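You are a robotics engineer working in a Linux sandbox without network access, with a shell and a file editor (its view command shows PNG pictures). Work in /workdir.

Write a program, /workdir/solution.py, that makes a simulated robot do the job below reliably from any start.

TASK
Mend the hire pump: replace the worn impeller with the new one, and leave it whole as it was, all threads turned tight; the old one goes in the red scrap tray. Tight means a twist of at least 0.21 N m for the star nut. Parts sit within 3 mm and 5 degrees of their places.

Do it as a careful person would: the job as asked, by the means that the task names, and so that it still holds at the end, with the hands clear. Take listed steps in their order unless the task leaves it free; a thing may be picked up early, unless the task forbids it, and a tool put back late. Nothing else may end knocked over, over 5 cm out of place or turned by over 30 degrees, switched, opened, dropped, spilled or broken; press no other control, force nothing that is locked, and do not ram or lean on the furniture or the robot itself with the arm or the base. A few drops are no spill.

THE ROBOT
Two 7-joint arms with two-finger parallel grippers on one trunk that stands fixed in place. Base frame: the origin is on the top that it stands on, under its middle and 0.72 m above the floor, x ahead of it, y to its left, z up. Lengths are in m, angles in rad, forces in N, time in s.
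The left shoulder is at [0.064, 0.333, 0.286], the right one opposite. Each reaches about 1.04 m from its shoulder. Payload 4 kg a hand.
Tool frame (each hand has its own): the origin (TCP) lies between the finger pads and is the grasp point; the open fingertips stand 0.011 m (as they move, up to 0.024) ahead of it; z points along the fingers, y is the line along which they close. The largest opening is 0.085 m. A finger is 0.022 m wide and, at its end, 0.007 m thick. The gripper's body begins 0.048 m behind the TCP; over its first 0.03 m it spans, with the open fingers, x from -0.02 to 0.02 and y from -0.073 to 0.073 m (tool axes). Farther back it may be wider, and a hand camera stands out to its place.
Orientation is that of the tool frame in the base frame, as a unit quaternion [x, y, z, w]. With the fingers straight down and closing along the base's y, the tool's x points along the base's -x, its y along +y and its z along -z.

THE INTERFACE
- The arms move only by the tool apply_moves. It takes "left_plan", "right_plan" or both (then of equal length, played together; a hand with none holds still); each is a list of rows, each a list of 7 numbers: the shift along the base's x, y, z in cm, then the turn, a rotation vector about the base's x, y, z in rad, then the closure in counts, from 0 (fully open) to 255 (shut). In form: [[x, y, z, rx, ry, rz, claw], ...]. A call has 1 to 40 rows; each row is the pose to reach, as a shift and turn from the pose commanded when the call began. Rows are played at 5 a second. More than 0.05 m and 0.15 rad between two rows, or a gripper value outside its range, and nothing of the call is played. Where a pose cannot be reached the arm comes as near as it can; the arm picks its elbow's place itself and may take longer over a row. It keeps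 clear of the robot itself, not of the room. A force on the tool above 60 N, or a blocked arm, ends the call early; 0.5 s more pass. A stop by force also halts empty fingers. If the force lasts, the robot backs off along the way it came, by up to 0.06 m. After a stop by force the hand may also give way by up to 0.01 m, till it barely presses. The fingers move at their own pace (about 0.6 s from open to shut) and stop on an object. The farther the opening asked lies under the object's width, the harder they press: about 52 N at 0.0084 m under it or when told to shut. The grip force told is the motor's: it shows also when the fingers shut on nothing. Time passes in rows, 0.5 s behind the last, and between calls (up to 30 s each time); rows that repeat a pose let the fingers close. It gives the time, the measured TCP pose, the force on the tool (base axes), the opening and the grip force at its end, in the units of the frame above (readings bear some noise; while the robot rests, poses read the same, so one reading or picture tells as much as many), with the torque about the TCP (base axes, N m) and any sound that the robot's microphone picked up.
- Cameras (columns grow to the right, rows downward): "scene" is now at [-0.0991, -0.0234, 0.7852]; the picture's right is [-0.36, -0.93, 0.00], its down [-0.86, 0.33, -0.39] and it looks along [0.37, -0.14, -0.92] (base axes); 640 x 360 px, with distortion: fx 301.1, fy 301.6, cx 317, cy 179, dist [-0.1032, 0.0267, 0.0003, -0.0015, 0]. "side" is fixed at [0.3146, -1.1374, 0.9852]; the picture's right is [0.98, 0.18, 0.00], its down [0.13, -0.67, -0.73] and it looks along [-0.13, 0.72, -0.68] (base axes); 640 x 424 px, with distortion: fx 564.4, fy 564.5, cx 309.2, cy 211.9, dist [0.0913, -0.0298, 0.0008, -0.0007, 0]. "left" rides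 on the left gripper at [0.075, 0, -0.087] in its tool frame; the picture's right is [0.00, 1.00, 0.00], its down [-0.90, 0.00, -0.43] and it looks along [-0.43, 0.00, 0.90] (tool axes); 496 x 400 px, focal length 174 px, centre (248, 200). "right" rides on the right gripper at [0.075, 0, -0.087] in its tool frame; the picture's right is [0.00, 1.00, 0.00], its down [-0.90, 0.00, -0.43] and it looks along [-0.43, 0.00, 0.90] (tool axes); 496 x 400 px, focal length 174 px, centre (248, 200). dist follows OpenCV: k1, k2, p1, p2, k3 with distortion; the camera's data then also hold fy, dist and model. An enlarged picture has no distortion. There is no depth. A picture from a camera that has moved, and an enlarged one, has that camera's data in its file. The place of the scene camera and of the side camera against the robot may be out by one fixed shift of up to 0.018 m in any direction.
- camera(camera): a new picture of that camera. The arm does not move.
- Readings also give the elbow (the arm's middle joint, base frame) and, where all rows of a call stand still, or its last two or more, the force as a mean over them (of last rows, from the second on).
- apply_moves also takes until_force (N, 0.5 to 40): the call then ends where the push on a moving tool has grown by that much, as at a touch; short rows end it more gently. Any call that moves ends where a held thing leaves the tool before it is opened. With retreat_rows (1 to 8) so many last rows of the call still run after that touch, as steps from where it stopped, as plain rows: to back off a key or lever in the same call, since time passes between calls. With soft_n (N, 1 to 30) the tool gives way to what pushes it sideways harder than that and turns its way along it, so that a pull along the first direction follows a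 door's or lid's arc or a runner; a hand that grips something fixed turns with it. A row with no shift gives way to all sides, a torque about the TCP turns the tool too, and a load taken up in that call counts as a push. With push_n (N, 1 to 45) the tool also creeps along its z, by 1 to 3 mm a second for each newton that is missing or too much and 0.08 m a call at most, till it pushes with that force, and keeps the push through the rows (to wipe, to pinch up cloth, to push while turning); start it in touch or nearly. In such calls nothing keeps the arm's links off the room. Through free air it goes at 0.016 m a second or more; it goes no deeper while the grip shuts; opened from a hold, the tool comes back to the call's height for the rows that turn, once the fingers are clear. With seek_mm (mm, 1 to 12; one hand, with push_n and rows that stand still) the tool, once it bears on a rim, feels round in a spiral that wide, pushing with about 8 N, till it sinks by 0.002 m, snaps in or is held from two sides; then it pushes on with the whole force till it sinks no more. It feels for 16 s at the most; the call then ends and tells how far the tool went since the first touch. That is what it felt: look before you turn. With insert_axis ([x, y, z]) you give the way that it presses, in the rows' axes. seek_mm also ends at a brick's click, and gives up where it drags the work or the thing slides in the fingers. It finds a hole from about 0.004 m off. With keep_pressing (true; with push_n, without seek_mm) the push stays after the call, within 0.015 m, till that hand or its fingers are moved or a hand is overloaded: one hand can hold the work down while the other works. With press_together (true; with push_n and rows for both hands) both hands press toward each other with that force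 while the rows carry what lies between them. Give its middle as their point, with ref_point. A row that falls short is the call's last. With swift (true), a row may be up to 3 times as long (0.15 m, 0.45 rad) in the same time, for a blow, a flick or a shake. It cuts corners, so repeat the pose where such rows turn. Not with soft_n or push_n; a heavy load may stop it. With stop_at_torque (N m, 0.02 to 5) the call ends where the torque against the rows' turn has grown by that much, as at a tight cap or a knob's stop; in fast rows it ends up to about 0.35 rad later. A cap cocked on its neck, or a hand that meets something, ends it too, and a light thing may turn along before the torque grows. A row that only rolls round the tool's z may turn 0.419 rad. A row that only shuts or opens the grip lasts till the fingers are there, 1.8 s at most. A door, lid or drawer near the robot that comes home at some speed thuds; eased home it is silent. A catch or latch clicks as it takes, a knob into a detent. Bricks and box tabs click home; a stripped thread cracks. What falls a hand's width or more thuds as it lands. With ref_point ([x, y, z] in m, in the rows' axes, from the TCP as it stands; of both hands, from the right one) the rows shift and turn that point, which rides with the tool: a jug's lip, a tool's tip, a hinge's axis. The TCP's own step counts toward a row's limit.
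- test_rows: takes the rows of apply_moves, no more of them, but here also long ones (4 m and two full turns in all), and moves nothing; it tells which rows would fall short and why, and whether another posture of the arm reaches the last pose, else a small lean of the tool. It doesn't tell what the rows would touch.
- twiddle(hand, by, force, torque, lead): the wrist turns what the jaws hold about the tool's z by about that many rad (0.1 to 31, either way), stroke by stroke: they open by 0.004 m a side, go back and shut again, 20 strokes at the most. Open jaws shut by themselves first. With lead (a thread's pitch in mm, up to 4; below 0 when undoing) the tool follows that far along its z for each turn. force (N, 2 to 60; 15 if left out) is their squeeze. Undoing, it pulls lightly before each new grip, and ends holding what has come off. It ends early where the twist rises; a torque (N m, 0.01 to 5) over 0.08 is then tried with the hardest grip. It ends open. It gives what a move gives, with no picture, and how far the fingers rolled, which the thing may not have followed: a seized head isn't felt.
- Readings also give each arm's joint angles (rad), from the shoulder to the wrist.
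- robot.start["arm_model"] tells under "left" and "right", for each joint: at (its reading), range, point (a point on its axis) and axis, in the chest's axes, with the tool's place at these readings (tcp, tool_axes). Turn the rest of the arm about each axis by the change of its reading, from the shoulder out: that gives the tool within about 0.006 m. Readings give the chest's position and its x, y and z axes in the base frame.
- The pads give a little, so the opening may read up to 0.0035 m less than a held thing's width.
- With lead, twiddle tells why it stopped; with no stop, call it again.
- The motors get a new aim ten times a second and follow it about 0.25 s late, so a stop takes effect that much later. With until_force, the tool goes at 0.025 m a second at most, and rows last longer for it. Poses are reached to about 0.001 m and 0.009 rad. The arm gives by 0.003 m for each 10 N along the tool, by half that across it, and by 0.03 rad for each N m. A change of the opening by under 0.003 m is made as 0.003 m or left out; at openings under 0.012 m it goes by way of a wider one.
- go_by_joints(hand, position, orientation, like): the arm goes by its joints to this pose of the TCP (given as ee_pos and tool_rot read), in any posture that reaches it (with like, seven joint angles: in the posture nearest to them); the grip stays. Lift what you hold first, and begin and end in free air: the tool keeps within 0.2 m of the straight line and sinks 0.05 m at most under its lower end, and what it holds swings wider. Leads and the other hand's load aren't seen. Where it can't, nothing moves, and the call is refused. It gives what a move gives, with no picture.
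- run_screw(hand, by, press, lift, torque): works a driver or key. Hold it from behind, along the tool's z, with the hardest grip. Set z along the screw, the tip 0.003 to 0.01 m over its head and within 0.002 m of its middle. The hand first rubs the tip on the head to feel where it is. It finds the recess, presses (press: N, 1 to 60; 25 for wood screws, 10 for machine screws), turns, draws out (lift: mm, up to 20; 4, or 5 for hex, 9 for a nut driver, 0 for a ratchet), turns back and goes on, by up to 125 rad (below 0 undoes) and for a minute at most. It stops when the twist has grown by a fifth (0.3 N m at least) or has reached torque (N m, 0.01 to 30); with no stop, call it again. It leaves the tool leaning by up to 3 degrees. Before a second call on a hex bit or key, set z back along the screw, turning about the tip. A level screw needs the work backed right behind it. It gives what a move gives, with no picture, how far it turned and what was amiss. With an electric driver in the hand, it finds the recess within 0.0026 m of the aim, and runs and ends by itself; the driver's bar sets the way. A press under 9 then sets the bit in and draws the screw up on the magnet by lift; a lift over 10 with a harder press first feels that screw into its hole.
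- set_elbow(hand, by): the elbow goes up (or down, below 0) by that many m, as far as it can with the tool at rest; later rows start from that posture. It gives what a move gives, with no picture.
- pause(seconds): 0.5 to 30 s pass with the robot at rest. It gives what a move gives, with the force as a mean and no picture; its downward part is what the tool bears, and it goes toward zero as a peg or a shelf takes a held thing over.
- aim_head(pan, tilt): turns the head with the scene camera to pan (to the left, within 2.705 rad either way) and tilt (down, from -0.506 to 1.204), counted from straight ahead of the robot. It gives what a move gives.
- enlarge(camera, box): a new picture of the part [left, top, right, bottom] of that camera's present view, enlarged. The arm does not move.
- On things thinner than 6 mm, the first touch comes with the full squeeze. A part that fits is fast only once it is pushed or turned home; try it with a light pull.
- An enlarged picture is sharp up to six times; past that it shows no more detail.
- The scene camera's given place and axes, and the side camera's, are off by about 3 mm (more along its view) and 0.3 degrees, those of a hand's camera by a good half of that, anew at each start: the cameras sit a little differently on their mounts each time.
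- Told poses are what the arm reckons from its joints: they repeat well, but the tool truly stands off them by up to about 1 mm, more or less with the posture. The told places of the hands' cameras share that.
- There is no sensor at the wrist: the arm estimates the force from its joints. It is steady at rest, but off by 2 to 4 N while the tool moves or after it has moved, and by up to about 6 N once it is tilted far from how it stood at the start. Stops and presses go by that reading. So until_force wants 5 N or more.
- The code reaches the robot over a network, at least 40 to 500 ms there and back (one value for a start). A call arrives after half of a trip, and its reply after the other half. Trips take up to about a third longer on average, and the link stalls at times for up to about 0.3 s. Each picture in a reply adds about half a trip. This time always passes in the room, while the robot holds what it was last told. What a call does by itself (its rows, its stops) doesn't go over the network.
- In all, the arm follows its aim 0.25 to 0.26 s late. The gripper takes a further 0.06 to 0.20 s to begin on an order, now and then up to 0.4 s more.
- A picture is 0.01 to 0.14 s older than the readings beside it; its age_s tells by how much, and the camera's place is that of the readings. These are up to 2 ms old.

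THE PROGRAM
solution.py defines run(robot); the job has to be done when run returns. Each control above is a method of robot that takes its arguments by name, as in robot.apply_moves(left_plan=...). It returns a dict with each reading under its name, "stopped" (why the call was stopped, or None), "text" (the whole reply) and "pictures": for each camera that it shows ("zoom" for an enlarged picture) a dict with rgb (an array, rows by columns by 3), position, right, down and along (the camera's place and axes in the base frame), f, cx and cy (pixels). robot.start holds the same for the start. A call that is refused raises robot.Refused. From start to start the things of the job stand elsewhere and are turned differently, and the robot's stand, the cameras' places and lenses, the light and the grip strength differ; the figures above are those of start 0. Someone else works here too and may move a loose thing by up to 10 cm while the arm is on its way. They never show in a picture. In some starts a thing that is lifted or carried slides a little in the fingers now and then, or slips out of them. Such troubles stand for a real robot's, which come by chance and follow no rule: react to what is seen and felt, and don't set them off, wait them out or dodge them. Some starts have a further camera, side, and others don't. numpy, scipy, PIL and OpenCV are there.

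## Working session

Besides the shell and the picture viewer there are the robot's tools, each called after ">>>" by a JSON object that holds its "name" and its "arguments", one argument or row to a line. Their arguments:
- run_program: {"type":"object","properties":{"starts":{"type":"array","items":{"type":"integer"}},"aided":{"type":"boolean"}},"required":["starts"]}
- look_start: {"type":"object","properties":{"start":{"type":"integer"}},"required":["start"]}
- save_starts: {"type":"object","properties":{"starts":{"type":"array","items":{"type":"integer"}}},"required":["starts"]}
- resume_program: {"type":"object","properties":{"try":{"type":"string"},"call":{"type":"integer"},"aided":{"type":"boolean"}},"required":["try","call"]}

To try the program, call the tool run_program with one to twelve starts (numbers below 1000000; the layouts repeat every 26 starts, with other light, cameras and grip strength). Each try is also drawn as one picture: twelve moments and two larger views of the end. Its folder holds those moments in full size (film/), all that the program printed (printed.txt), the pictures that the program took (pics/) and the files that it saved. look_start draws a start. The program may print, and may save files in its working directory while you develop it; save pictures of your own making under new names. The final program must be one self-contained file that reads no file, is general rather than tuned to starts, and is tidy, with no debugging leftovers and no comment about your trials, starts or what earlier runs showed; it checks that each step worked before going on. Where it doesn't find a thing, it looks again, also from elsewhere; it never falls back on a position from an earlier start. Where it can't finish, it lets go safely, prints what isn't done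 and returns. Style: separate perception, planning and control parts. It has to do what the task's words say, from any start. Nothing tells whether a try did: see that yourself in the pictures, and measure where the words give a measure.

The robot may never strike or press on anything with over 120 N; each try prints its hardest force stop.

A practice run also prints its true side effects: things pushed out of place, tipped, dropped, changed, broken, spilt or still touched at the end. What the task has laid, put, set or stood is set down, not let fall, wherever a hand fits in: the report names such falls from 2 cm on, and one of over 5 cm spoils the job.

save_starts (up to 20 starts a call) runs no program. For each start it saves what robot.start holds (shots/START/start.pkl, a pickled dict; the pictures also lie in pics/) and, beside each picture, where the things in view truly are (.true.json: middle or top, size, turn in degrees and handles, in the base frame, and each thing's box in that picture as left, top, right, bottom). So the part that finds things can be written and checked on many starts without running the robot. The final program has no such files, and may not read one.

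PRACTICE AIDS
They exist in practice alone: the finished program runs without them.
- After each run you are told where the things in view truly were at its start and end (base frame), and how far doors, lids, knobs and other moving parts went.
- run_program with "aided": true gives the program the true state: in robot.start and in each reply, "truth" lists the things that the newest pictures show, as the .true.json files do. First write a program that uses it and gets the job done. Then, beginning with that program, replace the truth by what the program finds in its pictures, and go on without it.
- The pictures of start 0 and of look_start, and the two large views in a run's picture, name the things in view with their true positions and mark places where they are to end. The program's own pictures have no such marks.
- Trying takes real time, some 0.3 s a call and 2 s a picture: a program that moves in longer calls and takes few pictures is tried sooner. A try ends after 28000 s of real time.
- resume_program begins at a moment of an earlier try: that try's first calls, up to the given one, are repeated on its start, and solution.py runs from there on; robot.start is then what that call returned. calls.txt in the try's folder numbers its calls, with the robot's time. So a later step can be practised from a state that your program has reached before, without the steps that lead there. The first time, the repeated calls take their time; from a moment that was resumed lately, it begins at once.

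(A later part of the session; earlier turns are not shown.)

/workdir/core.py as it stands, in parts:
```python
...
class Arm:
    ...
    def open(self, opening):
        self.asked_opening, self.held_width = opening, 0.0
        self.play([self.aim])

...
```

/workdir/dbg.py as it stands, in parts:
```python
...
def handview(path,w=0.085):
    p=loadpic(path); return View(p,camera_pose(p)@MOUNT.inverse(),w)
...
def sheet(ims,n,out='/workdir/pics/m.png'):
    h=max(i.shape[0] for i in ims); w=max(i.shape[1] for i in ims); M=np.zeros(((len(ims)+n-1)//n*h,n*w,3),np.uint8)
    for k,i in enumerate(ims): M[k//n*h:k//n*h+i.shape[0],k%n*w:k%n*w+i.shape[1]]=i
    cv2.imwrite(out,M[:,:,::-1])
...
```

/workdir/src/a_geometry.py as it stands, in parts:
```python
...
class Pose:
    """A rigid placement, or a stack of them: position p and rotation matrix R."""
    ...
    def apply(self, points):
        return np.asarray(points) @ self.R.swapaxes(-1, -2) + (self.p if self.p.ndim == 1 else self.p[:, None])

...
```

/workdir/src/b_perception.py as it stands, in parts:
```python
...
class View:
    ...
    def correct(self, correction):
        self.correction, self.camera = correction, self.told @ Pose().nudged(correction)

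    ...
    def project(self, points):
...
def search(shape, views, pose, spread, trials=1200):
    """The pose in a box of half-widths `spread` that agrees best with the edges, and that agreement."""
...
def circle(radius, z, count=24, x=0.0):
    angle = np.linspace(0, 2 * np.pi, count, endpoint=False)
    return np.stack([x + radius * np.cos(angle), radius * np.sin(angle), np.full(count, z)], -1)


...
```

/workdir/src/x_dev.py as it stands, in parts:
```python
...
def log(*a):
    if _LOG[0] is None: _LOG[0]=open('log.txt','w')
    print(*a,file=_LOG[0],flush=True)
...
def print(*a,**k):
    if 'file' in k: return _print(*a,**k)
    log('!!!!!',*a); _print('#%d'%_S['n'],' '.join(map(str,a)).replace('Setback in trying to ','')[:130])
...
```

```bash
cd /workdir && cat > lg.py <<'E'
import sys,re
d,a,b=sys.argv[1],int(sys.argv[2]),int(sys.argv[3]); mode=sys.argv[4] if len(sys.argv)>4 else ''
n=0
for l in open(f'/workdir/runs/{d}/log.txt'):
    m=re.match(r'#(\d+) ',l)
    if m: n=int(m.group(1))
    if not a<=n<=b: continue
    if 'q' not in mode: l=re.sub(r' q \[[^]]*\]','',l)
    if 'm' not in mode: l=re.sub(r' M \[\S+ \S+ (\S+)\]',r' Mz\1',l)
    l=re.sub(r"row (\d+) \((left|right) hand\): ",r'STOP\1 ',l).replace("{'until_force': ","{uf").replace('the force on the tool changed by as much as was asked','force')
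    if 's' in mode and m and 'STOP' not in l and 'heard' not in l and 'short' not in l and 'reach,' not in l: continue
    if 'S' in mode and m: continue
    print(l.rstrip()[:230])
E
python3 lg.py 018_start3 86 193 s | grep -v "7r \[0.0 0.0 6.0\]"; python3 lg.py 018_start3 176 189
```

```text
  > put_down (320.0 220.0 0.0 y-105.0 t0.0)
  > check_hold
      T star nut (0.319, 0.22, 0.046) 68.0 0 [0.034, 0.058]
      M held star nut d(0.1 -1.3 -1.6 y-36.5 t1.0) sup 0.76 col 0.96 ok
  < check_hold (318.6 219.8 32.7 y-104.9 t1.0)
  > settle (320.0 220.0 0.0 y-105.0 t0.0)
#99 l t219 14r [0.0 0.0 -41.0] 0.00 255 {uf6} -> [321.0 220.0 29.2] h-14.9 l1.0 F [0.3 0.3 0.5] Mz0.03 w29.5 STOP14 force;
  < settle -1.4
  > release bench 0.0
  > sight star nut
      T star nut (0.32, 0.22, 0.012) 68.0 0 [0.0, 0.024]
      M seen star nut d(-0.4 0.2 0.0 y22.9 t0.0) sup 0.79 col 1.00 ok
  < sight (319.8 220.5 0.0 y-82.0 t0.0)
===== take off the star nut real 211
  > unscrew star nut
  > put_down (410.0 -150.0 0.0 y-60.0 t0.0)
  > check_hold
      T star nut (0.408, -0.15, 0.047) 113.0 0 [0.035, 0.059]
      T spirit level (0.53, -0.53, 0.026) -137.0 0 [0.0, 0.052]
      M held star nut d(-0.1 -1.0 -1.5 y23.3 t0.7) sup 0.78 col 0.96 ok
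  < check_hold (408.8 -150.3 33.8 y-59.8 t0.7)
  > settle (410.0 -150.0 0.0 y-60.0 t0.0)
#160 l t342 14r [0.0 0.0 -41.1] 0.00 255 {uf6} -> [410.9 -150.1 29.4] h30.1 l0.8 F [-1.9 0.5 1.4] Mz-0.03 w29.5 STOP14 force;
  < settle -1.1
  > release bench 0.0
  > sight star nut
      T star nut (0.41, -0.151, 0.012) 113.0 0 [0.0, 0.024]
      M seen star nut d(-0.8 0.0 0.0 y22.4 t0.0) sup 0.81 col 1.00 ok
  < sight (409.6 -150.3 0.0 y-37.5 t0.0)
===== take off the strainer real 369
  > take strainer
  > put_down (170.0 70.0 0.0 y-60.0 t0.0)
  > check_hold
      T strainer (0.17, 0.071, 0.059) -60.0 0 [0.034, 0.083]
      M held strainer d(0.0 1.0 0.5 y0.1 t0.5) sup 0.74 col 1.00 ok
  < check_hold (170.7 71.7 35.2 y-60.1 t0.7)
  > settle (170.0 70.0 0.0 y-60.0 t0.0)
#177 l t372 14r [0.0 0.0 -41.0] 0.00 255 {uf6} -> [169.6 69.6 58.1] h29.8 l0.5 F [-1.5 -0.7 1.6] Mz-0.11 w38.1 STOP14 force;
  < settle 0.6
  > release bench 0.0
  > sight strainer
      T strainer (0.169, 0.069, 0.024) -60.0 0 [0.0, 0.048]
      M seen strainer d(-1.5 -0.3 0.0 y-0.0 t0.0) sup 0.73 col 1.00 ok
  < sight (168.5 69.5 0.0 y-60.1 t0.0)
===== take off the wear plate real 398
  > take wear plate
  > put_down (200.0 -420.0 0.0 y0.0 t0.0)
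!!!!! Setback in trying to take off the wear plate: there is no free way for the hand
  > recover there is no free way for the hand
  > put_down (200.0 -420.0 0.0 y0.0 t0.0)
!!!!! Setback in trying to take off the wear plate: there is no free way for the hand
  > recover there is no free way for the hand
  > put_down (200.0 -420.0 0.0 y0.0 t0.0)
!!!!! Setback in trying to take off the wear plate: there is no free way for the hand
  > recover there is no free way for the hand
  > put_down (200.0 -420.0 0.0 y0.0 t0.0)
!!!!! Setback in trying to take off the wear plate: there is no free way for the hand
  > recover there is no free way for the hand
  > put_down (200.0 -420.0 0.0 y0.0 t0.0)
!!!!! Setback in trying to take off the wear plate: there is no free way for the hand
  > recover
  > put_down (200.0 -420.0 0.0 y0.0 t0.0)
!!!!! The hand could not be cleared: there is no free way for the hand
!!!!! Not done: take off the wear plate; put the worn impeller in the scrap tray; fit the new impeller; press the new impeller home; refit the wear plate; refit the strainer; screw a star nut tight; screw a star nut tight; take th
#176 l t368 1r [-0.2 -0.7 -0.4] -0.00 255  -> [169.9 69.3 92.5] h29.8 l0.5 F [-1.7 -0.5 0.3] Mz-0.15 w38.1
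  > settle (170.0 70.0 0.0 y-60.0 t0.0)
#177 l t372 14r [0.0 0.0 -41.0] 0.00 255 {uf6} -> [169.6 69.6 58.1] h29.8 l0.5 F [-1.5 -0.7 1.6] Mz-0.11 w38.1 STOP14 force;
  < settle 0.6
  > release bench 0.0
#178 l t372 1r [0.0 0.0 0.0] 0.00 106  -> [169.5 69.6 58.2] h29.8 l0.5 F [-2.3 -0.6 1.3] Mz-0.10 w49.6
#179 l t374 5r [0.0 0.0 60.0] 0.00 106  -> [169.5 69.3 118.9] h29.8 l0.5 F [-1.9 -1.3 1.0] Mz0.00 w49.6
  > sight strainer
#180 enlarge [150, 97, 345, 255]
      T strainer (0.169, 0.069, 0.024) -60.0 0 [0.0, 0.048]
      M seen strainer d(-1.5 -0.3 0.0 y-0.0 t0.0) sup 0.73 col 1.00 ok
  < sight (168.5 69.5 0.0 y-60.1 t0.0)
===== take off the wear plate real 398
  > take wear plate
#181 test_rows every row is in reach
#182 l t375 1r [0.0 0.0 20.0] 0.00 46  -> [169.6 69.1 138.1] h29.8 l0.5 F [-2.3 -0.5 0.8] Mz-0.09 w69.8
#183 l t377 6r [209.3 -42.9 128.6] 0.26 46  -> [378.9 26.7 266.6] h45.1 l11.4 F [-1.4 -0.9 -1.3] Mz-0.17 w69.8
#184 l t378 1r [0.0 -0.1 -39.9] -0.00 46  -> [379.5 26.4 227.2] h45.3 l11.5 F [-1.9 -0.7 -1.2] Mz-0.11 w69.8
#185 l t379 1r [-0.2 0.0 -30.1] -0.00 46  -> [379.4 27.1 196.4] h45.1 l11.4 F [-1.0 -0.3 -0.8] Mz-0.04 w69.8
#186 l t380 6r [0.0 0.0 -29.9] 0.00 46 {uf10} -> [379.4 26.9 166.5] h45.1 l11.5 F [-1.1 -1.1 0.4] Mz-0.10 w69.8
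#187 l t382 1r [0.0 0.0 0.0] 0.00 255  -> [379.2 27.0 166.4] h45.1 l11.5 F [-2.8 -0.8 0.4] Mz-0.14 w48.0
#188 l t385 13r [0.0 0.0 36.0] 0.00 255  -> [378.9 26.5 203.1] h45.1 l11.5 F [-0.8 -0.6 -3.6] Mz-0.05 w48.0
  > put_down (200.0 -420.0 0.0 y0.0 t0.0)
!!!!! Setback in trying to take off the wear plate: there is no free way for the hand
  > recover there is no free way for the hand
#189 l t387 7r [0.0 0.0 30.0] 0.00 255  -> [378.9 26.1 232.9] h45.1 l11.5 F [-1.0 0.9 -2.5] Mz-0.19 w48.0
  > put_down (200.0 -420.0 0.0 y0.0 t0.0)
!!!!! Setback in trying to take off the wear plate: there is no free way for the hand
  > recover there is no free way for the hand
```

```bash
cd /workdir && python3 lg.py 018_start9 0 420 s | grep -v "7r \[0.0 0.0 6.0\]"
```

```text
===== find the pump real 0
===== survey the bench real 7
  > survey
      T wear plate (0.11, -0.1, 0.146) -90.0 0 [0.134, 0.157]
      T strainer (0.11, -0.1, 0.163) -90.0 0 [0.139, 0.187]
      T new impeller (0.257, -0.352, 0.018) -111.0 0 [0.0, 0.036]
      T star nut (0.11, -0.022, 0.155) -90.0 0 [0.143, 0.167]
      T star nut (0.11, -0.178, 0.155) -90.0 0 [0.143, 0.167]
      T red scrap tray (0.1, 0.15, 0.015) -90.0 0 [0.0, 0.03]
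      T leaflet (0.462, -0.217, 0.133) -85.0 0 [0.0, 0.265]
      L new impeller (260.3 -352.9 0.0 y0.0 t0.0) sup 0.83 col 1.00 ok
      L new impeller (-93.1 133.3 0.0 y0.0 t0.0) sup 0.31 col 0.94
      L new impeller (430.6 -739.3 0.0 y0.0 t0.0) sup 0.33 col 1.00
      L new impeller (-97.7 254.2 0.0 y0.0 t0.0) sup 0.15 col 1.00
  < survey ('(110.1 -100.1 0.0 y90.2 t0.0)', '[-1.0 -0.1 -1.2 -1.2 -0.5 -0.2]', '(98.1 151.9 0.0 y90.0 t0.0)', '(260.3 -352.9 0.0 y0.0 t0.0)')
===== take off the star nut real 46
  > unscrew star nut
  > put_down (250.0 70.0 0.0 y-135.0 t0.0)
  > check_hold
      T star nut (0.25, 0.071, 0.047) -168.0 0 [0.035, 0.059]
      T spirit level (0.4, 0.4, 0.026) -2.0 0 [0.0, 0.052]
      M held star nut d(-0.2 -1.3 -1.6 y-2.9 t1.5) sup 0.83 col 1.00 ok
  < check_hold (249.0 72.0 32.7 y-135.1 t1.6)
  > settle (250.0 70.0 0.0 y-135.0 t0.0)
#157 l t248 14r [0.0 0.0 -40.9] 0.00 255 {uf6} -> [251.0 69.2 28.9] h-45.0 l1.4 F [0.5 -0.5 0.3] Mz0.17 w30.0 STOP14 force;
  < settle -1.8
  > release bench 0.0
  > sight star nut
      T star nut (0.251, 0.069, 0.012) -168.0 0 [0.0, 0.024]
      M seen star nut d(0.3 -1.6 0.0 y-2.8 t0.0) sup 0.75 col 1.00 ok
  < sight (251.0 68.1 0.0 y-137.9 t0.0)
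===== take off the star nut real 251
  > unscrew star nut
  > put_down (280.0 -220.0 0.0 y120.0 t0.0)
  > check_hold
      T star nut (0.28, -0.22, 0.047) 113.0 0 [0.035, 0.059]
      M held star nut d(-0.2 -0.2 -1.4 y24.1 t0.7) sup 0.78 col 0.94 ok
  < check_hold (280.1 -220.3 33.6 y119.9 t0.8)
  > settle (280.0 -220.0 0.0 y120.0 t0.0)
#235 l t390 14r [0.0 0.0 -40.9] 0.00 255 {uf6} -> [279.6 -220.3 29.2] h-150.1 l0.7 F [-0.5 -0.2 0.3] Mz0.24 w29.6 STOP14 force;
  < settle -1.3
  > release bench 0.0
  > sight star nut
      T star nut (0.279, -0.22, 0.012) 113.0 0 [0.0, 0.024]
      M seen star nut d(-0.8 -0.2 0.0 y23.3 t0.0) sup 0.81 col 1.00 ok
  < sight (279.3 -220.5 0.0 y143.2 t0.0)
===== take off the strainer real 419
  > take strainer
  > put_down (310.0 190.0 0.0 y30.0 t0.0)
  > check_hold
      T strainer (0.31, 0.19, 0.059) -153.0 0 [0.034, 0.083]
      M held strainer d(0.2 -0.4 0.3 y-2.3 t1.8) sup 0.69 col 1.00 ok
  < check_hold (310.6 190.0 34.9 y27.8 t1.9)
  > settle (310.0 190.0 0.0 y30.0 t0.0)
#251 l t415 14r [0.0 0.0 -41.0] 0.00 255 {uf6} -> [309.0 190.7 58.2] h-57.9 l1.5 F [0.6 -0.3 -0.6] Mz0.18 w38.0 STOP14 force;
  < settle 0.6
  > release bench 0.0
  > sight strainer
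      T strainer (0.309, 0.191, 0.024) -151.0 0 [0.0, 0.048]
      M seen strainer d(-1.5 0.7 0.0 y-0.1 t0.0) sup 0.75 col 1.00 ok
  < sight (308.7 190.0 0.0 y29.7 t0.0)
===== take off the wear plate real 445
  > take wear plate
  > put_down (490.0 150.0 0.0 y60.0 t0.0)
  > check_hold
      T wear plate (0.49, 0.15, 0.046) -120.0 0 [0.034, 0.059]
      T marker pen (0.77, 0.36, 0.009) 105.0 0 [0.0, 0.018]
      T leaflet (0.851, -0.1, 0.133) 90.0 0 [0.0, 0.265]
      M held wear plate d(0.1 0.9 0.2 y0.1 t0.9) sup 0.67 col 1.00 ok
  < check_hold (489.2 150.9 34.5 y60.0 t1.0)
  > settle (490.0 150.0 0.0 y60.0 t0.0)
#267 l t440 14r [0.0 0.0 -41.0] 0.00 255 {uf6} -> [491.0 149.5 30.4] h-30.3 l0.8 F [0.8 0.4 -2.2] Mz0.11 w48.0 STOP14 force;
  < settle -0.4
  > release bench 0.0
  > sight wear plate
      T wear plate (0.491, 0.15, 0.012) -121.0 0 [0.0, 0.023]
      M seen wear plate d(-0.3 -0.6 0.0 y-0.0 t0.0) sup 0.63 col 1.00 ok
  < sight (490.2 149.3 0.0 y59.8 t0.0)
===== put the worn impeller in the scrap tray real 471
  > take worn impeller
#277 l t455 13r [0.0 0.0 36.0] 0.00 255  -> [110.5 -103.5 198.9] h-90.1 l11.5 F [1.1 0.3 -3.3] Mz0.13 w26.0  ['heard: pop']
      T worn impeller (0.099, 0.135, 0.122) -60.0 1 [0.103, 0.14]
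  > put_down (98.1 133.9 4.0 y-150.0 t0.0) tray
  > check_hold
      T worn impeller (0.098, 0.134, 0.057) -60.0 0 [0.039, 0.075]
      M held worn impeller d(-0.1 -0.1 -0.9 y0.0 t0.1) sup 0.74 col 1.00 ok
  < check_hold (98.3 133.9 38.4 y-150.0 t0.3)
  > settle (98.1 133.9 4.0 y-150.0 t0.0)
#286 l t466 14r [0.0 0.0 -41.0] 0.00 255 {uf6} -> [99.8 130.4 52.0] h-59.9 l11.2 F [0.1 -0.1 -3.6] Mz0.21 w26.0 STOP14 force;
  < settle -0.8
  > release tray 0.004
  > sight worn impeller
      T worn impeller (0.098, 0.133, 0.022) -60.0 0 [0.004, 0.04]
      M seen worn impeller d(-0.4 -1.0 0.0 y0.0 t0.0) sup 0.72 col 1.00 ok
  < sight (98.0 132.4 4.0 y-150.0 t0.0)
===== fit the new impeller real 498
  > take new impeller
  > sight new impeller
      M seen new impeller d(-3.4 0.7 0.0 y0.0 t0.0) sup 0.81 col 1.00 ok
  < sight (257.0 -352.3 0.0 y0.0 t0.0)
  > insert (110.1 -100.1 114.0 y180.0 t0.0)
  > check_hold
      T new impeller (0.11, -0.101, 0.168) -141.0 0 [0.15, 0.186]
      M held new impeller d(-0.2 0.3 0.0 y-0.0 t0.3) sup 0.86 col 1.00 ok
  < check_hold (110.0 -101.4 149.6 y180.0 t0.2)
  > settle (110.1 -100.1 114.0 y180.0 t0.0)
#304 l t493 14r [0.0 0.0 -41.9] 0.00 255 {uf6} -> [109.6 -98.1 161.6] h-90.0 l5.8 F [1.3 0.1 -1.1] Mz0.23 w25.6 STOP14 force;
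  < settle 0.6
  > release pump 0.114
  > sight new impeller 0.008
      T new impeller (0.11, -0.1, 0.133) -141.0 0 [0.115, 0.151]
      M seen new impeller d(-0.6 0.0 0.0 y0.0 t0.0) sup 0.84 col 1.00 ok
  < sight (109.4 -100.0 114.0 y180.0 t0.0)
===== press the new impeller home real 524
  > press_home new impeller
#311 l t501 12r [0.0 0.0 -35.9] 0.00 255 {uf8} -> [110.1 -100.5 175.3] h-90.0 l0.1 F [1.0 -0.8 0.5] Mz0.21 w0.0 STOP11 force;
#319 l t508 1r [0.0 0.0 -2.0] 0.00 255  -> [110.6 -100.0 174.1] h-89.8 l0.3 F [0.0 7.6 32.2] Mz0.16 w0.0  ['heard: snap']
===== refit the wear plate real 535
  > take wear plate
  > sight wear plate
      T new impeller (0.11, -0.1, 0.132) -141.0 0 [0.114, 0.15]
      M seen wear plate d(0.0 0.0 0.0 y-0.1 t0.0) sup 0.63 col 1.00 ok
  < sight (490.3 149.3 0.0 y59.7 t0.0)
  > insert (110.1 -100.1 134.0 y90.2 t0.0)
  > check_hold
      T wear plate (0.11, -0.1, 0.182) -90.0 0 [0.17, 0.193]
      M held wear plate d(0.4 -1.0 0.4 y-0.2 t0.2) sup 0.72 col 1.00 ok
  < check_hold (110.9 -100.1 170.4 y90.2 t0.1)
  > settle (110.1 -100.1 134.0 y90.2 t0.0)
#335 l t531 14r [0.0 0.0 -42.0] 0.00 255 {uf6} -> [109.4 -100.8 165.0] h0.5 l0.2 F [0.9 0.1 -1.9] Mz0.07 w48.0 STOP14 force;
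  < settle 0.4
  > release pump 0.134
  > sight wear plate 0.008
      T wear plate (0.11, -0.101, 0.146) -90.0 0 [0.134, 0.157]
      M seen wear plate d(-0.3 -1.2 0.0 y0.1 t0.0) sup 0.64 col 1.00 ok
  < sight (109.7 -101.2 134.0 y90.3 t0.0)
===== refit the strainer real 558
  > take strainer
  > sight strainer
      M seen strainer d(0.3 0.2 0.0 y0.0 t0.0) sup 0.76 col 1.00 ok
  < sight (309.0 190.2 0.0 y29.7 t0.0)
  > insert (110.1 -100.1 139.0 y90.2 t0.0)
  > check_hold
      T strainer (0.11, -0.1, 0.194) -90.0 0 [0.169, 0.219]
      M held strainer d(0.1 0.1 0.7 y-0.1 t1.7) sup 0.70 col 1.00 ok
  < check_hold (110.4 -100.2 170.6 y90.3 t1.7)
  > settle (110.1 -100.1 139.0 y90.2 t0.0)
#352 l t555 13r [0.0 0.0 -37.0] 0.00 255 {uf6} -> [108.9 -100.6 196.9] h0.5 l1.5 F [0.7 0.9 -1.0] Mz0.32 w38.0 STOP13 force;
  < settle 0.6
  > release pump 0.139
  > sight strainer 0.008
      T strainer (0.109, -0.101, 0.163) -90.0 0 [0.139, 0.187]
      M seen strainer d(-0.7 -0.6 0.0 y-0.0 t0.0) sup 0.69 col 1.00 ok
  < sight (109.4 -100.7 139.0 y90.3 t0.0)
===== screw a star nut tight real 580
  > start_nut star nut
  > take star nut
  > sight star nut
      M seen star nut d(0.1 0.2 0.0 y-0.0 t0.0) sup 0.76 col 1.00 ok
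  < sight (251.1 68.2 0.0 y-137.9 t0.0)
  > insert (110.4 -178.1 149.0 y-36.8 t0.0)
  > check_hold
      T star nut (0.11, -0.179, 0.182) -70.0 0 [0.17, 0.194]
      M held star nut d(-0.3 -1.7 -1.6 y-3.2 t2.2) sup 0.80 col 1.00 ok
  < check_hold (109.2 -179.5 168.1 y-36.9 t2.0)
  > settle (110.4 -178.1 149.0 y-36.8 t0.0)
#371 l t578 10r [0.0 0.0 -27.1] 0.00 255 {uf6} -> [110.2 -178.1 178.3] h53.0 l2.0 F [1.5 -0.2 -0.2] Mz0.29 w29.6 STOP10 force;
  < settle -1.3
  > tighten star nut
```

```bash
cd /workdir && python3 lg.py 018_start9 371 450 | cut -c1-170 | grep -v " 1r \[[-0-9. ]*\] -\?0.00 123  .*XXXX"
```

```text
#371 l t578 10r [0.0 0.0 -27.1] 0.00 255 {uf6} -> [110.2 -178.1 178.3] h53.0 l2.0 F [1.5 -0.2 -0.2] Mz0.29 w29.6 STOP10 force;
  < settle -1.3
#372 l t582 15r [-0.6 -0.8 -0.3] -2.01 255  -> [110.3 -178.1 177.9] h-61.8 l2.1 F [-0.5 2.9 0.5] Mz0.24 w29.6
#373 l t584 7r [0.0 0.0 6.0] 0.00 255 {uf8} -> [110.3 -178.0 177.9] h-61.8 l2.0 F [0.6 2.5 -2.0] Mz0.18 w29.6 STOP6 force; t
#374 l t585 1r [0.0 0.0 0.1] 0.00 255  -> [110.3 -178.0 177.9] h-61.8 l2.0 F [0.8 1.9 -0.5] Mz0.17 w29.6
  > tighten star nut
#375 test_rows every row is in reach
#376 l t586 1r [0.0 0.0 0.0] 0.00 123  -> [109.6 -178.9 178.0] h-62.3 l2.0 F [-0.1 1.5 -1.1] Mz0.19 w44.4
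#377 l t588 6r [0.0 0.0 0.0] 2.00 123  -> [110.3 -178.9 178.7] h52.8 l2.1 F [-0.7 -0.1 0.3] Mz0.18 w44.4
#378 l t589 1r [0.1 0.6 -0.3] 0.01 123  -> [110.4 -177.8 178.1] h53.4 l0.1 F [0.5 1.2 -0.3] Mz0.17 w44.4
#379 l t590 1r [0.0 0.0 0.0] 0.00 255  -> [110.1 -177.7 178.1] h53.4 l0.3 F [-0.6 0.5 1.2] Mz0.15 w30.0
#380 l t592 6r [0.0 0.0 -0.3] -2.00 255 {'stop_at_torque': 0.4} -> [110.2 -178.0 177.7] h-61.6 l0.3 F [-1.1 0.5 1.2] Mz0.26 w30.0
#381 l t593 1r [0.0 0.0 0.0] 0.00 123  -> [110.2 -178.0 177.7] h-61.0 l0.3 F [-0.6 1.0 -0.1] Mz0.26 w44.8
#382 l t594 1r [0.0 0.0 0.0] 0.00 123  -> [110.2 -178.0 177.7] h-61.0 l0.3 F [-0.5 1.2 0.0] Mz0.26 w44.8
#383 l t596 5r [0.0 0.0 0.0] 2.00 123  -> [109.8 -178.3 177.6] h53.6 l0.3 F [-0.2 -0.2 -0.3] Mz0.13 w44.4
#384 l t597 1r [0.0 -0.1 -0.1] 0.00 123  -> [110.3 -178.4 177.4] h53.2 l0.2 F [-0.1 0.2 0.3] Mz0.13 w44.4
#385 l t598 1r [0.0 0.0 0.0] 0.00 255  -> [110.1 -178.2 177.6] h53.2 l0.2 F [-0.5 0.6 0.5] Mz0.12 w29.6
#386 l t600 5r [0.0 0.0 -0.3] -2.00 255 {'stop_at_torque': 0.4} -> [110.1 -177.8 177.2] h-61.7 l0.3 F [-1.7 -0.3 -0.3] Mz0.13 w29.6
#387 l t602 1r [0.0 0.0 0.0] 0.00 123  -> [110.4 -177.7 177.2] h-61.3 l0.3 F [0.3 -0.8 -0.6] Mz0.15 w44.4
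#388 l t602 1r [0.0 0.0 0.0] 0.00 123  -> [110.3 -177.7 177.1] h-61.3 l0.3 F [0.2 -0.7 -0.6] Mz0.15 w44.4
#389 l t605 5r [0.0 0.0 0.0] 2.00 123  -> [110.6 -178.1 177.3] h53.5 l0.1 F [0.2 0.4 -0.3] Mz0.13 w44.4
#390 l t606 1r [0.0 0.1 -0.0] 0.00 123  -> [110.5 -178.1 177.2] h53.4 l0.1 F [0.3 0.7 -0.4] Mz0.14 w44.4
#391 l t606 1r [0.0 0.0 0.0] 0.00 255  -> [110.2 -177.9 177.4] h53.2 l0.1 F [-0.5 2.0 0.7] Mz0.09 w29.2
#392 l t608 6r [0.0 0.0 -0.3] -2.00 255 {'stop_at_torque': 0.4} -> [110.3 -177.9 177.0] h-61.8 l0.1 F [-2.7 0.8 -0.3] Mz0.25 w29.2
#393 l t610 1r [0.0 0.0 0.0] 0.00 123  -> [110.5 -178.0 177.1] h-61.4 l0.1 F [-0.1 0.1 -0.7] Mz0.15 w44.0
#394 l t610 1r [0.0 0.0 0.0] 0.00 123  -> [110.3 -177.9 176.9] h-61.4 l0.1 F [0.1 0.0 -1.0] Mz0.15 w44.0
#395 l t612 6r [0.0 0.0 0.0] 2.00 123  -> [110.4 -177.7 177.8] h53.5 l0.2 F [-0.4 1.2 0.4] Mz0.18 w44.0
#396 l t613 1r [-0.0 0.0 -0.0] -0.00 123  -> [110.4 -177.6 177.4] h53.1 l0.2 F [-1.2 -0.4 0.2] Mz0.25 w44.0
#397 l t614 1r [0.0 0.0 0.0] 0.00 255  -> [110.4 -177.6 177.4] h53.1 l0.2 F [-1.1 -0.5 0.6] Mz0.25 w29.2
#398 l t616 5r [0.0 0.0 -0.3] -2.00 255 {'stop_at_torque': 0.4} -> [110.2 -178.3 177.0] h-61.5 l0.1 F [-0.4 0.8 0.6] Mz0.19 w29.2
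#399 l t617 1r [0.0 0.0 0.0] 0.00 123  -> [110.2 -178.3 177.0] h-61.4 l0.1 F [0.6 0.3 0.9] Mz0.18 w44.0
#400 l t618 1r [0.0 0.0 0.0] 0.00 123  -> [110.2 -178.3 177.0] h-61.4 l0.1 F [0.8 0.3 0.7] Mz0.18 w44.0
#401 l t620 6r [0.0 0.0 0.0] 2.00 123  -> [109.4 -177.7 176.9] h53.5 l0.3 F [0.1 0.9 0.6] Mz0.18 w44.0
#402 l t621 1r [0.0 -0.1 -0.2] -0.00 123  -> [110.4 -178.0 176.4] h53.2 l0.1 F [0.9 0.7 0.3] Mz0.22 w44.0
#403 l t622 1r [0.0 0.0 0.0] 0.00 255  -> [110.4 -177.9 176.5] h53.2 l0.1 F [1.0 0.3 0.5] Mz0.23 w29.6
#404 l t624 6r [0.0 0.0 -0.3] -2.00 255 {'stop_at_torque': 0.4} -> [110.5 -178.2 176.1] h-61.5 l0.1 F [-1.1 1.1 -0.3] Mz0.24 w29.6
#405 l t625 1r [0.0 0.0 0.0] 0.00 123  -> [110.6 -178.3 176.1] h-61.5 l0.1 F [0.3 0.6 -0.2] Mz0.23 w44.4
#406 l t626 1r [0.0 0.0 0.0] 0.00 123  -> [110.5 -178.2 176.1] h-61.5 l0.1 F [0.2 0.6 -0.5] Mz0.22 w44.4
#407 l t628 6r [0.0 0.0 0.0] 2.00 123  -> [110.1 -178.4 176.7] h53.6 l0.3 F [0.2 1.5 0.8] Mz0.17 w44.4
#408 l t629 1r [0.0 -0.0 0.0] -0.00 123  -> [110.8 -178.4 176.3] h53.3 l0.2 F [0.3 1.3 1.3] Mz0.15 w44.4
#409 l t630 1r [0.0 0.0 0.0] 0.00 255  -> [110.3 -178.1 176.5] h53.3 l0.2 F [-0.2 1.3 3.9] Mz0.15 w30.0
#410 l t632 6r [0.0 0.0 -0.3] -2.00 255 {'stop_at_torque': 0.4} -> [110.4 -178.1 176.1] h-61.5 l0.1 F [-0.2 2.7 0.0] Mz0.16 w30.0
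#411 l t634 1r [0.0 0.0 0.0] 0.00 123  -> [110.4 -178.1 176.0] h-61.5 l0.1 F [0.6 1.5 -0.5] Mz0.19 w44.8
#412 l t634 1r [0.0 0.0 0.0] 0.00 123  -> [110.4 -178.1 176.1] h-61.5 l0.1 F [1.0 1.5 -0.5] Mz0.18 w44.8
#413 l t637 5r [0.0 0.0 0.0] 2.00 123  -> [109.7 -177.9 176.0] h53.4 l0.2 F [0.1 0.5 -2.0] Mz0.12 w44.8
#414 l t637 1r [-0.1 0.1 -0.1] 0.00 123  -> [110.2 -178.0 175.5] h53.3 l0.1 F [-0.2 0.8 -1.6] Mz0.16 w44.8
#415 l t639 1r [0.0 0.0 0.0] 0.00 255  -> [110.1 -177.9 175.7] h53.3 l0.3 F [-0.9 2.0 -1.3] Mz0.14 w29.6
#416 l t640 6r [0.0 0.0 -0.3] -2.00 255 {'stop_at_torque': 0.4} -> [110.2 -177.7 175.3] h-61.8 l0.4 F [-1.4 1.5 -1.2] Mz0.29 w29.6
#417 l t642 1r [0.0 0.0 0.0] 0.00 123  -> [110.3 -177.7 175.3] h-61.3 l0.1 F [1.0 0.5 -0.8] Mz0.16 w44.4
#418 l t642 1r [0.0 0.0 0.0] 0.00 123  -> [110.2 -177.7 175.2] h-61.3 l0.1 F [1.1 0.3 -1.1] Mz0.16 w44.4
#419 l t645 5r [0.0 0.0 0.0] 2.00 123  -> [109.2 -178.0 175.4] h53.1 l0.3 F [1.0 0.9 -0.4] Mz0.07 w44.4
#420 l t645 1r [0.1 -0.0 0.1] 0.00 123  -> [110.2 -178.1 175.3] h53.0 l0.3 F [0.9 1.0 -0.3] Mz0.07 w44.4
#421 l t647 1r [0.0 0.0 0.0] 0.00 255  -> [110.0 -178.0 175.4] h53.0 l0.3 F [0.5 0.3 0.3] Mz0.08 w29.6
#422 l t649 5r [0.0 0.0 -0.3] -2.00 255 {'stop_at_torque': 0.4} -> [110.2 -177.7 175.0] h-61.8 l0.3 F [-1.8 0.8 -0.7] Mz0.10 w29.6
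#423 l t650 1r [0.0 0.0 0.0] 0.00 123  -> [110.5 -177.8 175.1] h-61.4 l0.3 F [0.5 0.4 -0.6] Mz0.02 w44.0
#424 l t651 1r [0.0 0.0 0.0] 0.00 123  -> [110.6 -177.8 175.1] h-61.4 l0.3 F [0.3 0.5 -0.8] Mz0.03 w44.0
#425 l t653 6r [0.0 0.0 0.0] 2.00 123  -> [110.0 -177.7 175.2] h53.2 l0.3 F [-0.2 -0.1 0.3] Mz0.24 w44.0
#426 l t654 1r [0.1 0.0 0.0] -0.00 123  -> [110.7 -178.2 175.1] h52.9 l0.3 F [-0.2 0.8 0.5] Mz0.21 w44.0
#427 l t655 1r [0.0 0.0 0.0] 0.00 255  -> [110.3 -178.0 175.3] h53.3 l0.4 F [-0.3 -0.1 0.7] Mz0.20 w28.8
#428 l t657 5r [0.0 0.0 -0.3] -2.00 255 {'stop_at_torque': 0.4} -> [110.2 -178.3 174.9] h-61.4 l0.4 F [-1.6 0.0 -0.3] Mz0.20 w28.8
#429 l t658 1r [0.0 0.0 0.0] 0.00 123  -> [110.4 -178.2 174.9] h-61.3 l0.3 F [-1.8 -0.8 -0.5] Mz0.17 w44.0
#430 l t659 1r [0.0 0.0 0.0] 0.00 123  -> [110.2 -178.2 174.9] h-61.3 l0.3 F [-1.8 -0.8 -0.2] Mz0.17 w44.0
#431 l t661 5r [0.0 0.0 0.0] 2.00 123  -> [110.7 -178.1 174.8] h53.4 l0.4 F [0.2 1.1 0.3] Mz0.09 w44.0
#432 l t662 1r [-0.1 0.0 0.0] 0.00 123  -> [110.7 -178.1 174.9] h53.2 l0.4 F [0.3 1.2 0.2] Mz0.09 w44.0
#433 l t663 1r [0.0 0.0 0.0] 0.00 255  -> [110.1 -177.9 174.8] h53.3 l0.1 F [0.1 0.0 0.9] Mz0.05 w29.2
#434 l t666 5r [0.0 0.0 -0.3] -2.00 255 {'stop_at_torque': 0.4} -> [110.3 -178.0 174.4] h-61.3 l0.3 F [-1.2 0.4 1.3] Mz0.21 w29.2
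#435 l t667 1r [0.0 0.0 0.0] 0.00 123  -> [110.3 -178.0 174.4] h-61.3 l0.3 F [0.1 0.0 1.4] Mz0.18 w44.0
#436 l t668 1r [0.0 0.0 0.0] 0.00 123  -> [110.3 -178.0 174.4] h-61.3 l0.3 F [0.2 -0.2 1.4] Mz0.18 w44.0
#437 l t670 5r [0.0 0.0 0.0] 2.00 123  -> [109.7 -178.1 175.1] h53.4 l0.3 F [1.2 -0.2 0.2] Mz0.06 w44.0
#438 l t671 1r [-0.1 0.0 -0.0] 0.00 123  -> [110.0 -178.1 175.0] h53.3 l0.3 F [1.0 -0.1 0.4] Mz0.07 w44.0
#439 l t672 1r [0.0 0.0 0.0] 0.00 255  -> [110.0 -178.1 175.1] h53.3 l0.3 F [0.9 0.4 3.1] Mz0.04 w29.6
#440 l t674 6r [0.0 0.0 -0.3] -2.00 255 {'stop_at_torque': 0.4} -> [110.1 -177.8 174.7] h-61.4 l0.4 F [0.8 0.9 -0.2] Mz0.26 w29.6
#441 l t675 1r [0.0 0.0 0.0] 0.00 123  -> [110.1 -177.9 174.7] h-61.4 l0.3 F [1.1 -0.5 -1.0] Mz0.28 w44.4
#442 l t676 1r [0.0 0.0 0.0] 0.00 123  -> [110.1 -177.8 174.7] h-61.4 l0.4 F [1.1 -0.5 -0.8] Mz0.29 w44.4
#443 l t678 5r [0.0 0.0 0.0] 2.00 123  -> [110.1 -178.2 174.1] h53.3 l0.1 F [0.3 0.9 0.3] Mz0.17 w44.4
#444 l t679 1r [0.1 0.0 -0.2] 0.00 123  -> [110.5 -178.3 173.8] h53.0 l0.1 F [0.6 1.0 0.5] Mz0.15 w44.4
#445 l t680 1r [0.0 0.0 0.0] 0.00 255  -> [110.1 -178.0 174.0] h53.0 l0.2 F [1.0 0.4 -0.6] Mz0.16 w30.0
#446 l t682 5r [0.0 0.0 -0.3] -2.00 255 {'stop_at_torque': 0.4} -> [110.2 -178.2 173.6] h-61.8 l0.2 F [-0.7 -0.1 0.7] Mz0.25 w30.0
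#447 l t683 1r [0.0 0.0 0.0] 0.00 123  -> [110.3 -178.2 173.7] h-61.2 l0.3 F [0.7 -0.5 0.1] Mz0.24 w44.8
#448 l t684 1r [0.0 0.0 0.0] 0.00 123  -> [110.1 -178.2 173.5] h-61.2 l0.3 F [0.6 -0.6 0.3] Mz0.22 w44.8
#449 l t686 6r [0.0 0.0 0.0] 2.00 123  -> [109.7 -178.4 173.7] h53.3 l0.2 F [0.0 -0.1 0.5] Mz0.24 w44.4
#450 l t686 1r [-0.0 0.1 0.1] -0.00 123  -> [110.6 -178.4 173.5] h53.1 l0.1 F [-0.5 -0.8 0.3] Mz0.25 w44.4
```

```bash
cd /workdir && cat > tq.py <<'E'
import sys,re
for d in sys.argv[1:]:
    L=open(f'/workdir/runs/{d}/log.txt').read().split('\n'); tot=0; out=[]
    mz=lambda l:float(re.search(r' M \[\S+ \S+ (\S+)\]',l).group(1)); hd=lambda l:float(re.search(r' h(\S+)',l).group(1))
    C=[l for l in L if l.startswith(('#','  > tighten','  > start_nut'))]
    for i,l in enumerate(C):
        if 'start_nut' in l: tot=0; out.append('\n new')
        if 'stop_at_torque' in l:
            a=((hd(C[i-1])-hd(l)+10)%360-10); tot+=a/360
            out.append('%s:%.1f(%+.2f %+.2f)%s'%(l.split()[0],tot,mz(l)-mz(C[i-1]),mz(l)-mz(C[i+1]),'S%d'%a if 'row ' in l else ''))
    print(d,' '.join(out)[:int(3000)])
E
python3 tq.py 018_start9; python3 lg.py 018_start9 2690 2754 s | head -30
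```

```text
018_start9 
 new #380:0.3(+0.11 +0.00) #386:0.6(+0.01 -0.02) #392:1.0(+0.16 +0.10) #398:1.3(-0.06 +0.01) #404:1.6(+0.01 +0.01) #410:1.9(+0.01 -0.03) #416:2.2(+0.15 +0.13) #422:2.6(+0.02 +0.08) #428:2.9(+0.00 +0.03) #434:3.2(+0.16 +0.03) #440:3.5(+0.22 -0.02) #446:3.8(+0.09 +0.01) #452:4.1(-0.06 +0.09) #458:4.5(+0.00 -0.04) #464:4.8(-0.08 +0.07) #470:5.1(+0.17 +0.01) #476:5.4(+0.05 -0.01) #482:5.7(-0.10 -0.13)S101 #488:5.7(+0.05 -0.19)S10 #494:5.8(-0.23 -0.34)S34 #500:5.9(-0.12 -0.29)S19 #506:5.9(-0.35 -0.49)S6 #512:5.9(-0.37 -0.35)S15 #518:6.0(-0.48 -0.60)S4 #524:6.0(-0.67 -0.56)S9 #530:6.0(-0.13 -0.32)S14 #536:6.1(-0.10 -0.23)S18 #542:6.1(-0.77 -0.57)S4 #548:6.1(-0.67 -0.61)S10 #554:6.2(-0.55 -0.24)S14 #560:6.2(-0.67 -0.57)S7 #566:6.2(-0.42 -0.51)S12 #572:6.3(-0.12 +0.00)S17 #578:6.3(-0.11 -0.33)S15 #584:6.3(-0.13 -0.32)S2 #590:6.3(-0.69 -0.54)S6 #596:6.4(-0.62 -0.36)S10 #602:6.4(-0.38 -0.56)S6 #608:6.4(-0.47 -0.51)S11 #614:6.4(-0.45 -0.16)S16 #620:6.5(-0.03 -0.23)S15 #626:6.5(-0.19 -0.20)S18 #632:6.6(-0.63 -0.59)S6 #638:6.6(-0.33 -0.46)S10 #644:6.6(-0.67 -0.38)S14 #650:6.7(-0.39 -0.27)S16 #656:6.7(-0.19 -0.34)S4 #662:6.7(+0.19 -0.30)S11 #668:6.8(-0.17 -0.34)S15 #674:6.8(-0.47 -0.53)S4 #680:6.8(-0.55 -0.55)S10 #686:6.9(-0.06 -0.21)S16 #692:6.9(-0.20 -0.18)S16 #698:6.9(+0.16 -0.29)S18 #704:7.0(-0.43 -0.26)S19 #710:7.0(-0.72 -0.63)S6 #716:7.0(-0.31 -0.55)S10 #722:7.1(-0.58 -0.49)S13 #728:7.1(-0.81 -0.61)S4 #734:7.1(-0.71 -0.63)S6 #740:7.1(-0.22 -0.58)S10 #746:7.2(+0.04 -0.16)S21 #752:7.2(-0.60 -0.54)S3 #758:7.2(-0.57 -0.45)S6 #764:7.3(-0.21 -0.49)S10 #770:7.3(+0.00 -0.45)S14 #776:7.3(-0.43 -0.12)S16 #782:7.4(-0.76 -0.54)S4 #788:7.4(-0.81 -0.65)S8 #794:7.4(-1.09 -0.75)S13 #800:7.4(-0.55 -0.52)S3 #806:7.4(-0.72 -0.49)S3 #812:7.4(-0.12 -0.22)S3 #818:7.5(-0.14 -0.53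)S4 #824:7.5(-0.66 -0.54)S6 #830:7.5(-0.63 -0.62)S8 #836:7.5(-0.29 -0.56)S12 #842:7.5(-0.54 -0.56)S2 #848:7.6(-0.17 -0.59)S6 #854:7.6(-0.68 -0.53)S7 #860:7.6(-0.22 -0.43)S10 #866:7.7(-0.64 -0.26)S15 #872:7.7(+0.34 +0.00)S17 #878:7.8(-0.08 -0.14)S17 #884:7.8(+0.22 -0.21)S19 #890:7.8(-0.66 -0.49)S3 #896:7.8(-0.25 -0.73)S8 #902:7.9(-1.02 -0.60)S14 #908:7.9(-0.46 -0.26)S21 #914:8.0(-0.14 -0.31)S17 #920:8.0(+0.00 -0.02)S19 #926:8.1(-0.59 -0.56)S2 #932:8.1(-0.12 -0.40)S6 #938:8.1(-0.56 -0.66)S11 #944:8.1(-0.60 -0.57)S5 #950:8.1(-0.75 -0.45)S7 #956:8.2(-0.45 -0.54)S15 #962:8.2(-0.11 -0.03)S18 #968:8.3(-0.21 -0.21)S19 #974:8.3(-0.43 -0.53)S4 #980:8.3(-0.81 -0.50)S11 #986:8.3(-0.45 -0.24)S4 #992:8.4(-0.38 -0.54)S6 #998:8.4(-0.44 -0.68)S8 #1004:8.4(-0.25 -0.26)S16 #1010:8.5(-0.18 -0.31)S17 #1016:8.5(-0.47 -0.23)S16 #1022:8.5(-0.75 -0.39)S3 #1028:8.5(-0.89 -0.56)S5 #1034:8.6(-0.19 -0.60)S7 #1040:8.6(-0.76 -0.43)S10 #1046:8.6(-0.15 -0.46)S13 #1052:8.7(-0.51 -0.35)S24 #1058:8.8(-0.15 -0.23)S18 #1064:8.8(-0.48 -0.19)S17 #1070:8.9(+0.36 -0.18)S19 #1076:8.9(-0.04 -0.18)S19 #1082:8.9(-0.17 -0.34)S3 #1088:8.9(-0.32 -0.61)S8 #1094:9.0(-0.54 -0.67)S13 #1100:9.0(-0.16 -0.21)S17 #1109:9.2(-0.02 -0.18)S48 #1115:9.2(-0.05 -0
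  > tighten star nut
#2696 l t2903 6r [0.0 0.0 -0.0] -2.00 255 {'stop_at_torque': 0.4} -> [110.0 -178.0 171.5] h33.4 l0.2 F [1.0 0.1 1.1] Mz-0.02 w29.2 STOP2 the torque grew by the amount asked; the commanded pose
#2702 l t2909 6r [0.0 0.0 -0.0] -2.01 255 {'stop_at_torque': 0.4} -> [110.1 -177.7 172.4] h47.9 l0.1 F [2.8 0.5 1.4] Mz-0.37 w29.2 STOP2 the torque grew by the amount asked; the commanded pose
#2708 l t2914 6r [0.0 0.0 -0.0] -2.02 255 {'stop_at_torque': 0.4} -> [110.1 -177.8 172.0] h39.8 l0.1 F [0.3 -1.5 1.7] Mz-0.65 w29.2 STOP2 the torque grew by the amount asked; the commanded pose
#2714 l t2920 6r [0.0 0.0 -0.0] -2.02 255 {'stop_at_torque': 0.4} -> [110.1 -177.7 171.9] h36.3 l0.2 F [0.3 1.5 1.5] Mz-0.20 w29.2 STOP2 the torque grew by the amount asked; the commanded pose
#2720 l t2926 6r [0.0 0.0 -0.0] -2.00 255 {'stop_at_torque': 0.4} -> [109.8 -178.2 172.3] h35.7 l0.4 F [0.8 0.1 -1.1] Mz0.00 w29.2 STOP2 the torque grew by the amount asked; the commanded pose
===== screw a star nut tight real 3606
  > start_nut star nut
  > take star nut
  > sight star nut
      T star nut (0.11, -0.178, 0.155) -99.0 0 [0.143, 0.167]
      M seen star nut d(-0.1 0.1 0.0 y-0.0 t0.0) sup 0.78 col 1.00 ok
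  < sight (279.2 -220.5 0.0 y143.2 t0.0)
!!!!! Setback in trying to screw a star nut tight: the fingers did not close on it
  > recover the fingers did not close on it
  > start_nut star nut
  > take star nut
  > find star nut
      T star nut (0.257, -0.124, 0.012) 111.0 0 [0.0, 0.024]
      L star nut (256.7 -123.8 0.0 y21.1 t0.0) sup 0.82 col 1.00 ok
  < find (256.7 -123.8 0.0 y-158.9 t0.0)
!!!!! Setback in trying to screw a star nut tight: the star nut is out of reach
  > recover the star nut is out of reach
  > start_nut star nut
  > take star nut
!!!!! Setback in trying to screw a star nut tight: the star nut is out of reach
  > recover the star nut is out of reach
  > start_nut star nut
  > take star nut
!!!!! Setback in trying to screw a star nut tight: the star nut is out of reach
```

```bash
cd /workdir && ls runs/018_start9/pics | grep png | head -40 | tr '\n' ' '; ls runs/018_start9/pics | grep png | tail -4; cat > t10.py <<'E'
from dbg import *
import glob
d='runs/018_start9'; S=pickle.load(open(d+'/site.pkl','rb')); pump=Pose(*S['pump'])
ims=[]
fs=sorted(glob.glob(d+'/pics/*_left.png'))
for f in fs[1:8]+fs[-1:]:
    v=handview(f[:-4]); v.correct(S['corr']); k=5
    im=cv2.resize(v.rgb,None,fx=k,fy=k,interpolation=cv2.INTER_CUBIC)
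    P=lambda q:tuple(np.rint((v.project(pump.apply(q))+.5)*k-.5).astype(int).tolist())
    for y in(-.08,-.1,-.12,-.14):
        for z in(.08,.1,.12,.14): cv2.circle(im,P([0,y,z]),2,(0,255,0) if z!=.1 else (255,0,255),-1)
    c=P([0,-.06,.08]); im=cv2.copyMakeBorder(im,250,250,250,250,0)[c[1]:c[1]+500,c[0]:c[0]+500].copy() if min(c)>0 else np.zeros((500,500,3),np.uint8)
    cv2.putText(im,f[-12:-9],(4,16),0,.6,(255,0,255),1); ims.append(im)
sheet(ims,4)
E
python3 t10.py
```

```text
000_left.png 000_right.png 000_scene.png 000_side.png 008_scene.png 010_scene.png 012_scene.png 013_right.png 015_left.png 018_left.png 020_left.png 023_left.png 026_left.png 029_left.png 030_zoom.png 032_left.png 033_zoom.png 036_left.png 037_zoom.png 039_left.png 040_zoom.png 184_zoom.png 189_zoom.png 270_zoom.png 276_zoom.png 2809_zoom.png 2817_left.png 2830_left.png 288_zoom.png 293_zoom.png 305_zoom.png 310_zoom.png 322_left.png 325_zoom.png 330_zoom.png 335_zoom.png 344_zoom.png 349_zoom.png 368_zoom.png 376_zoom.png 394_zoom.png
399_zoom.png
405_zoom.png
414_zoom.png
```

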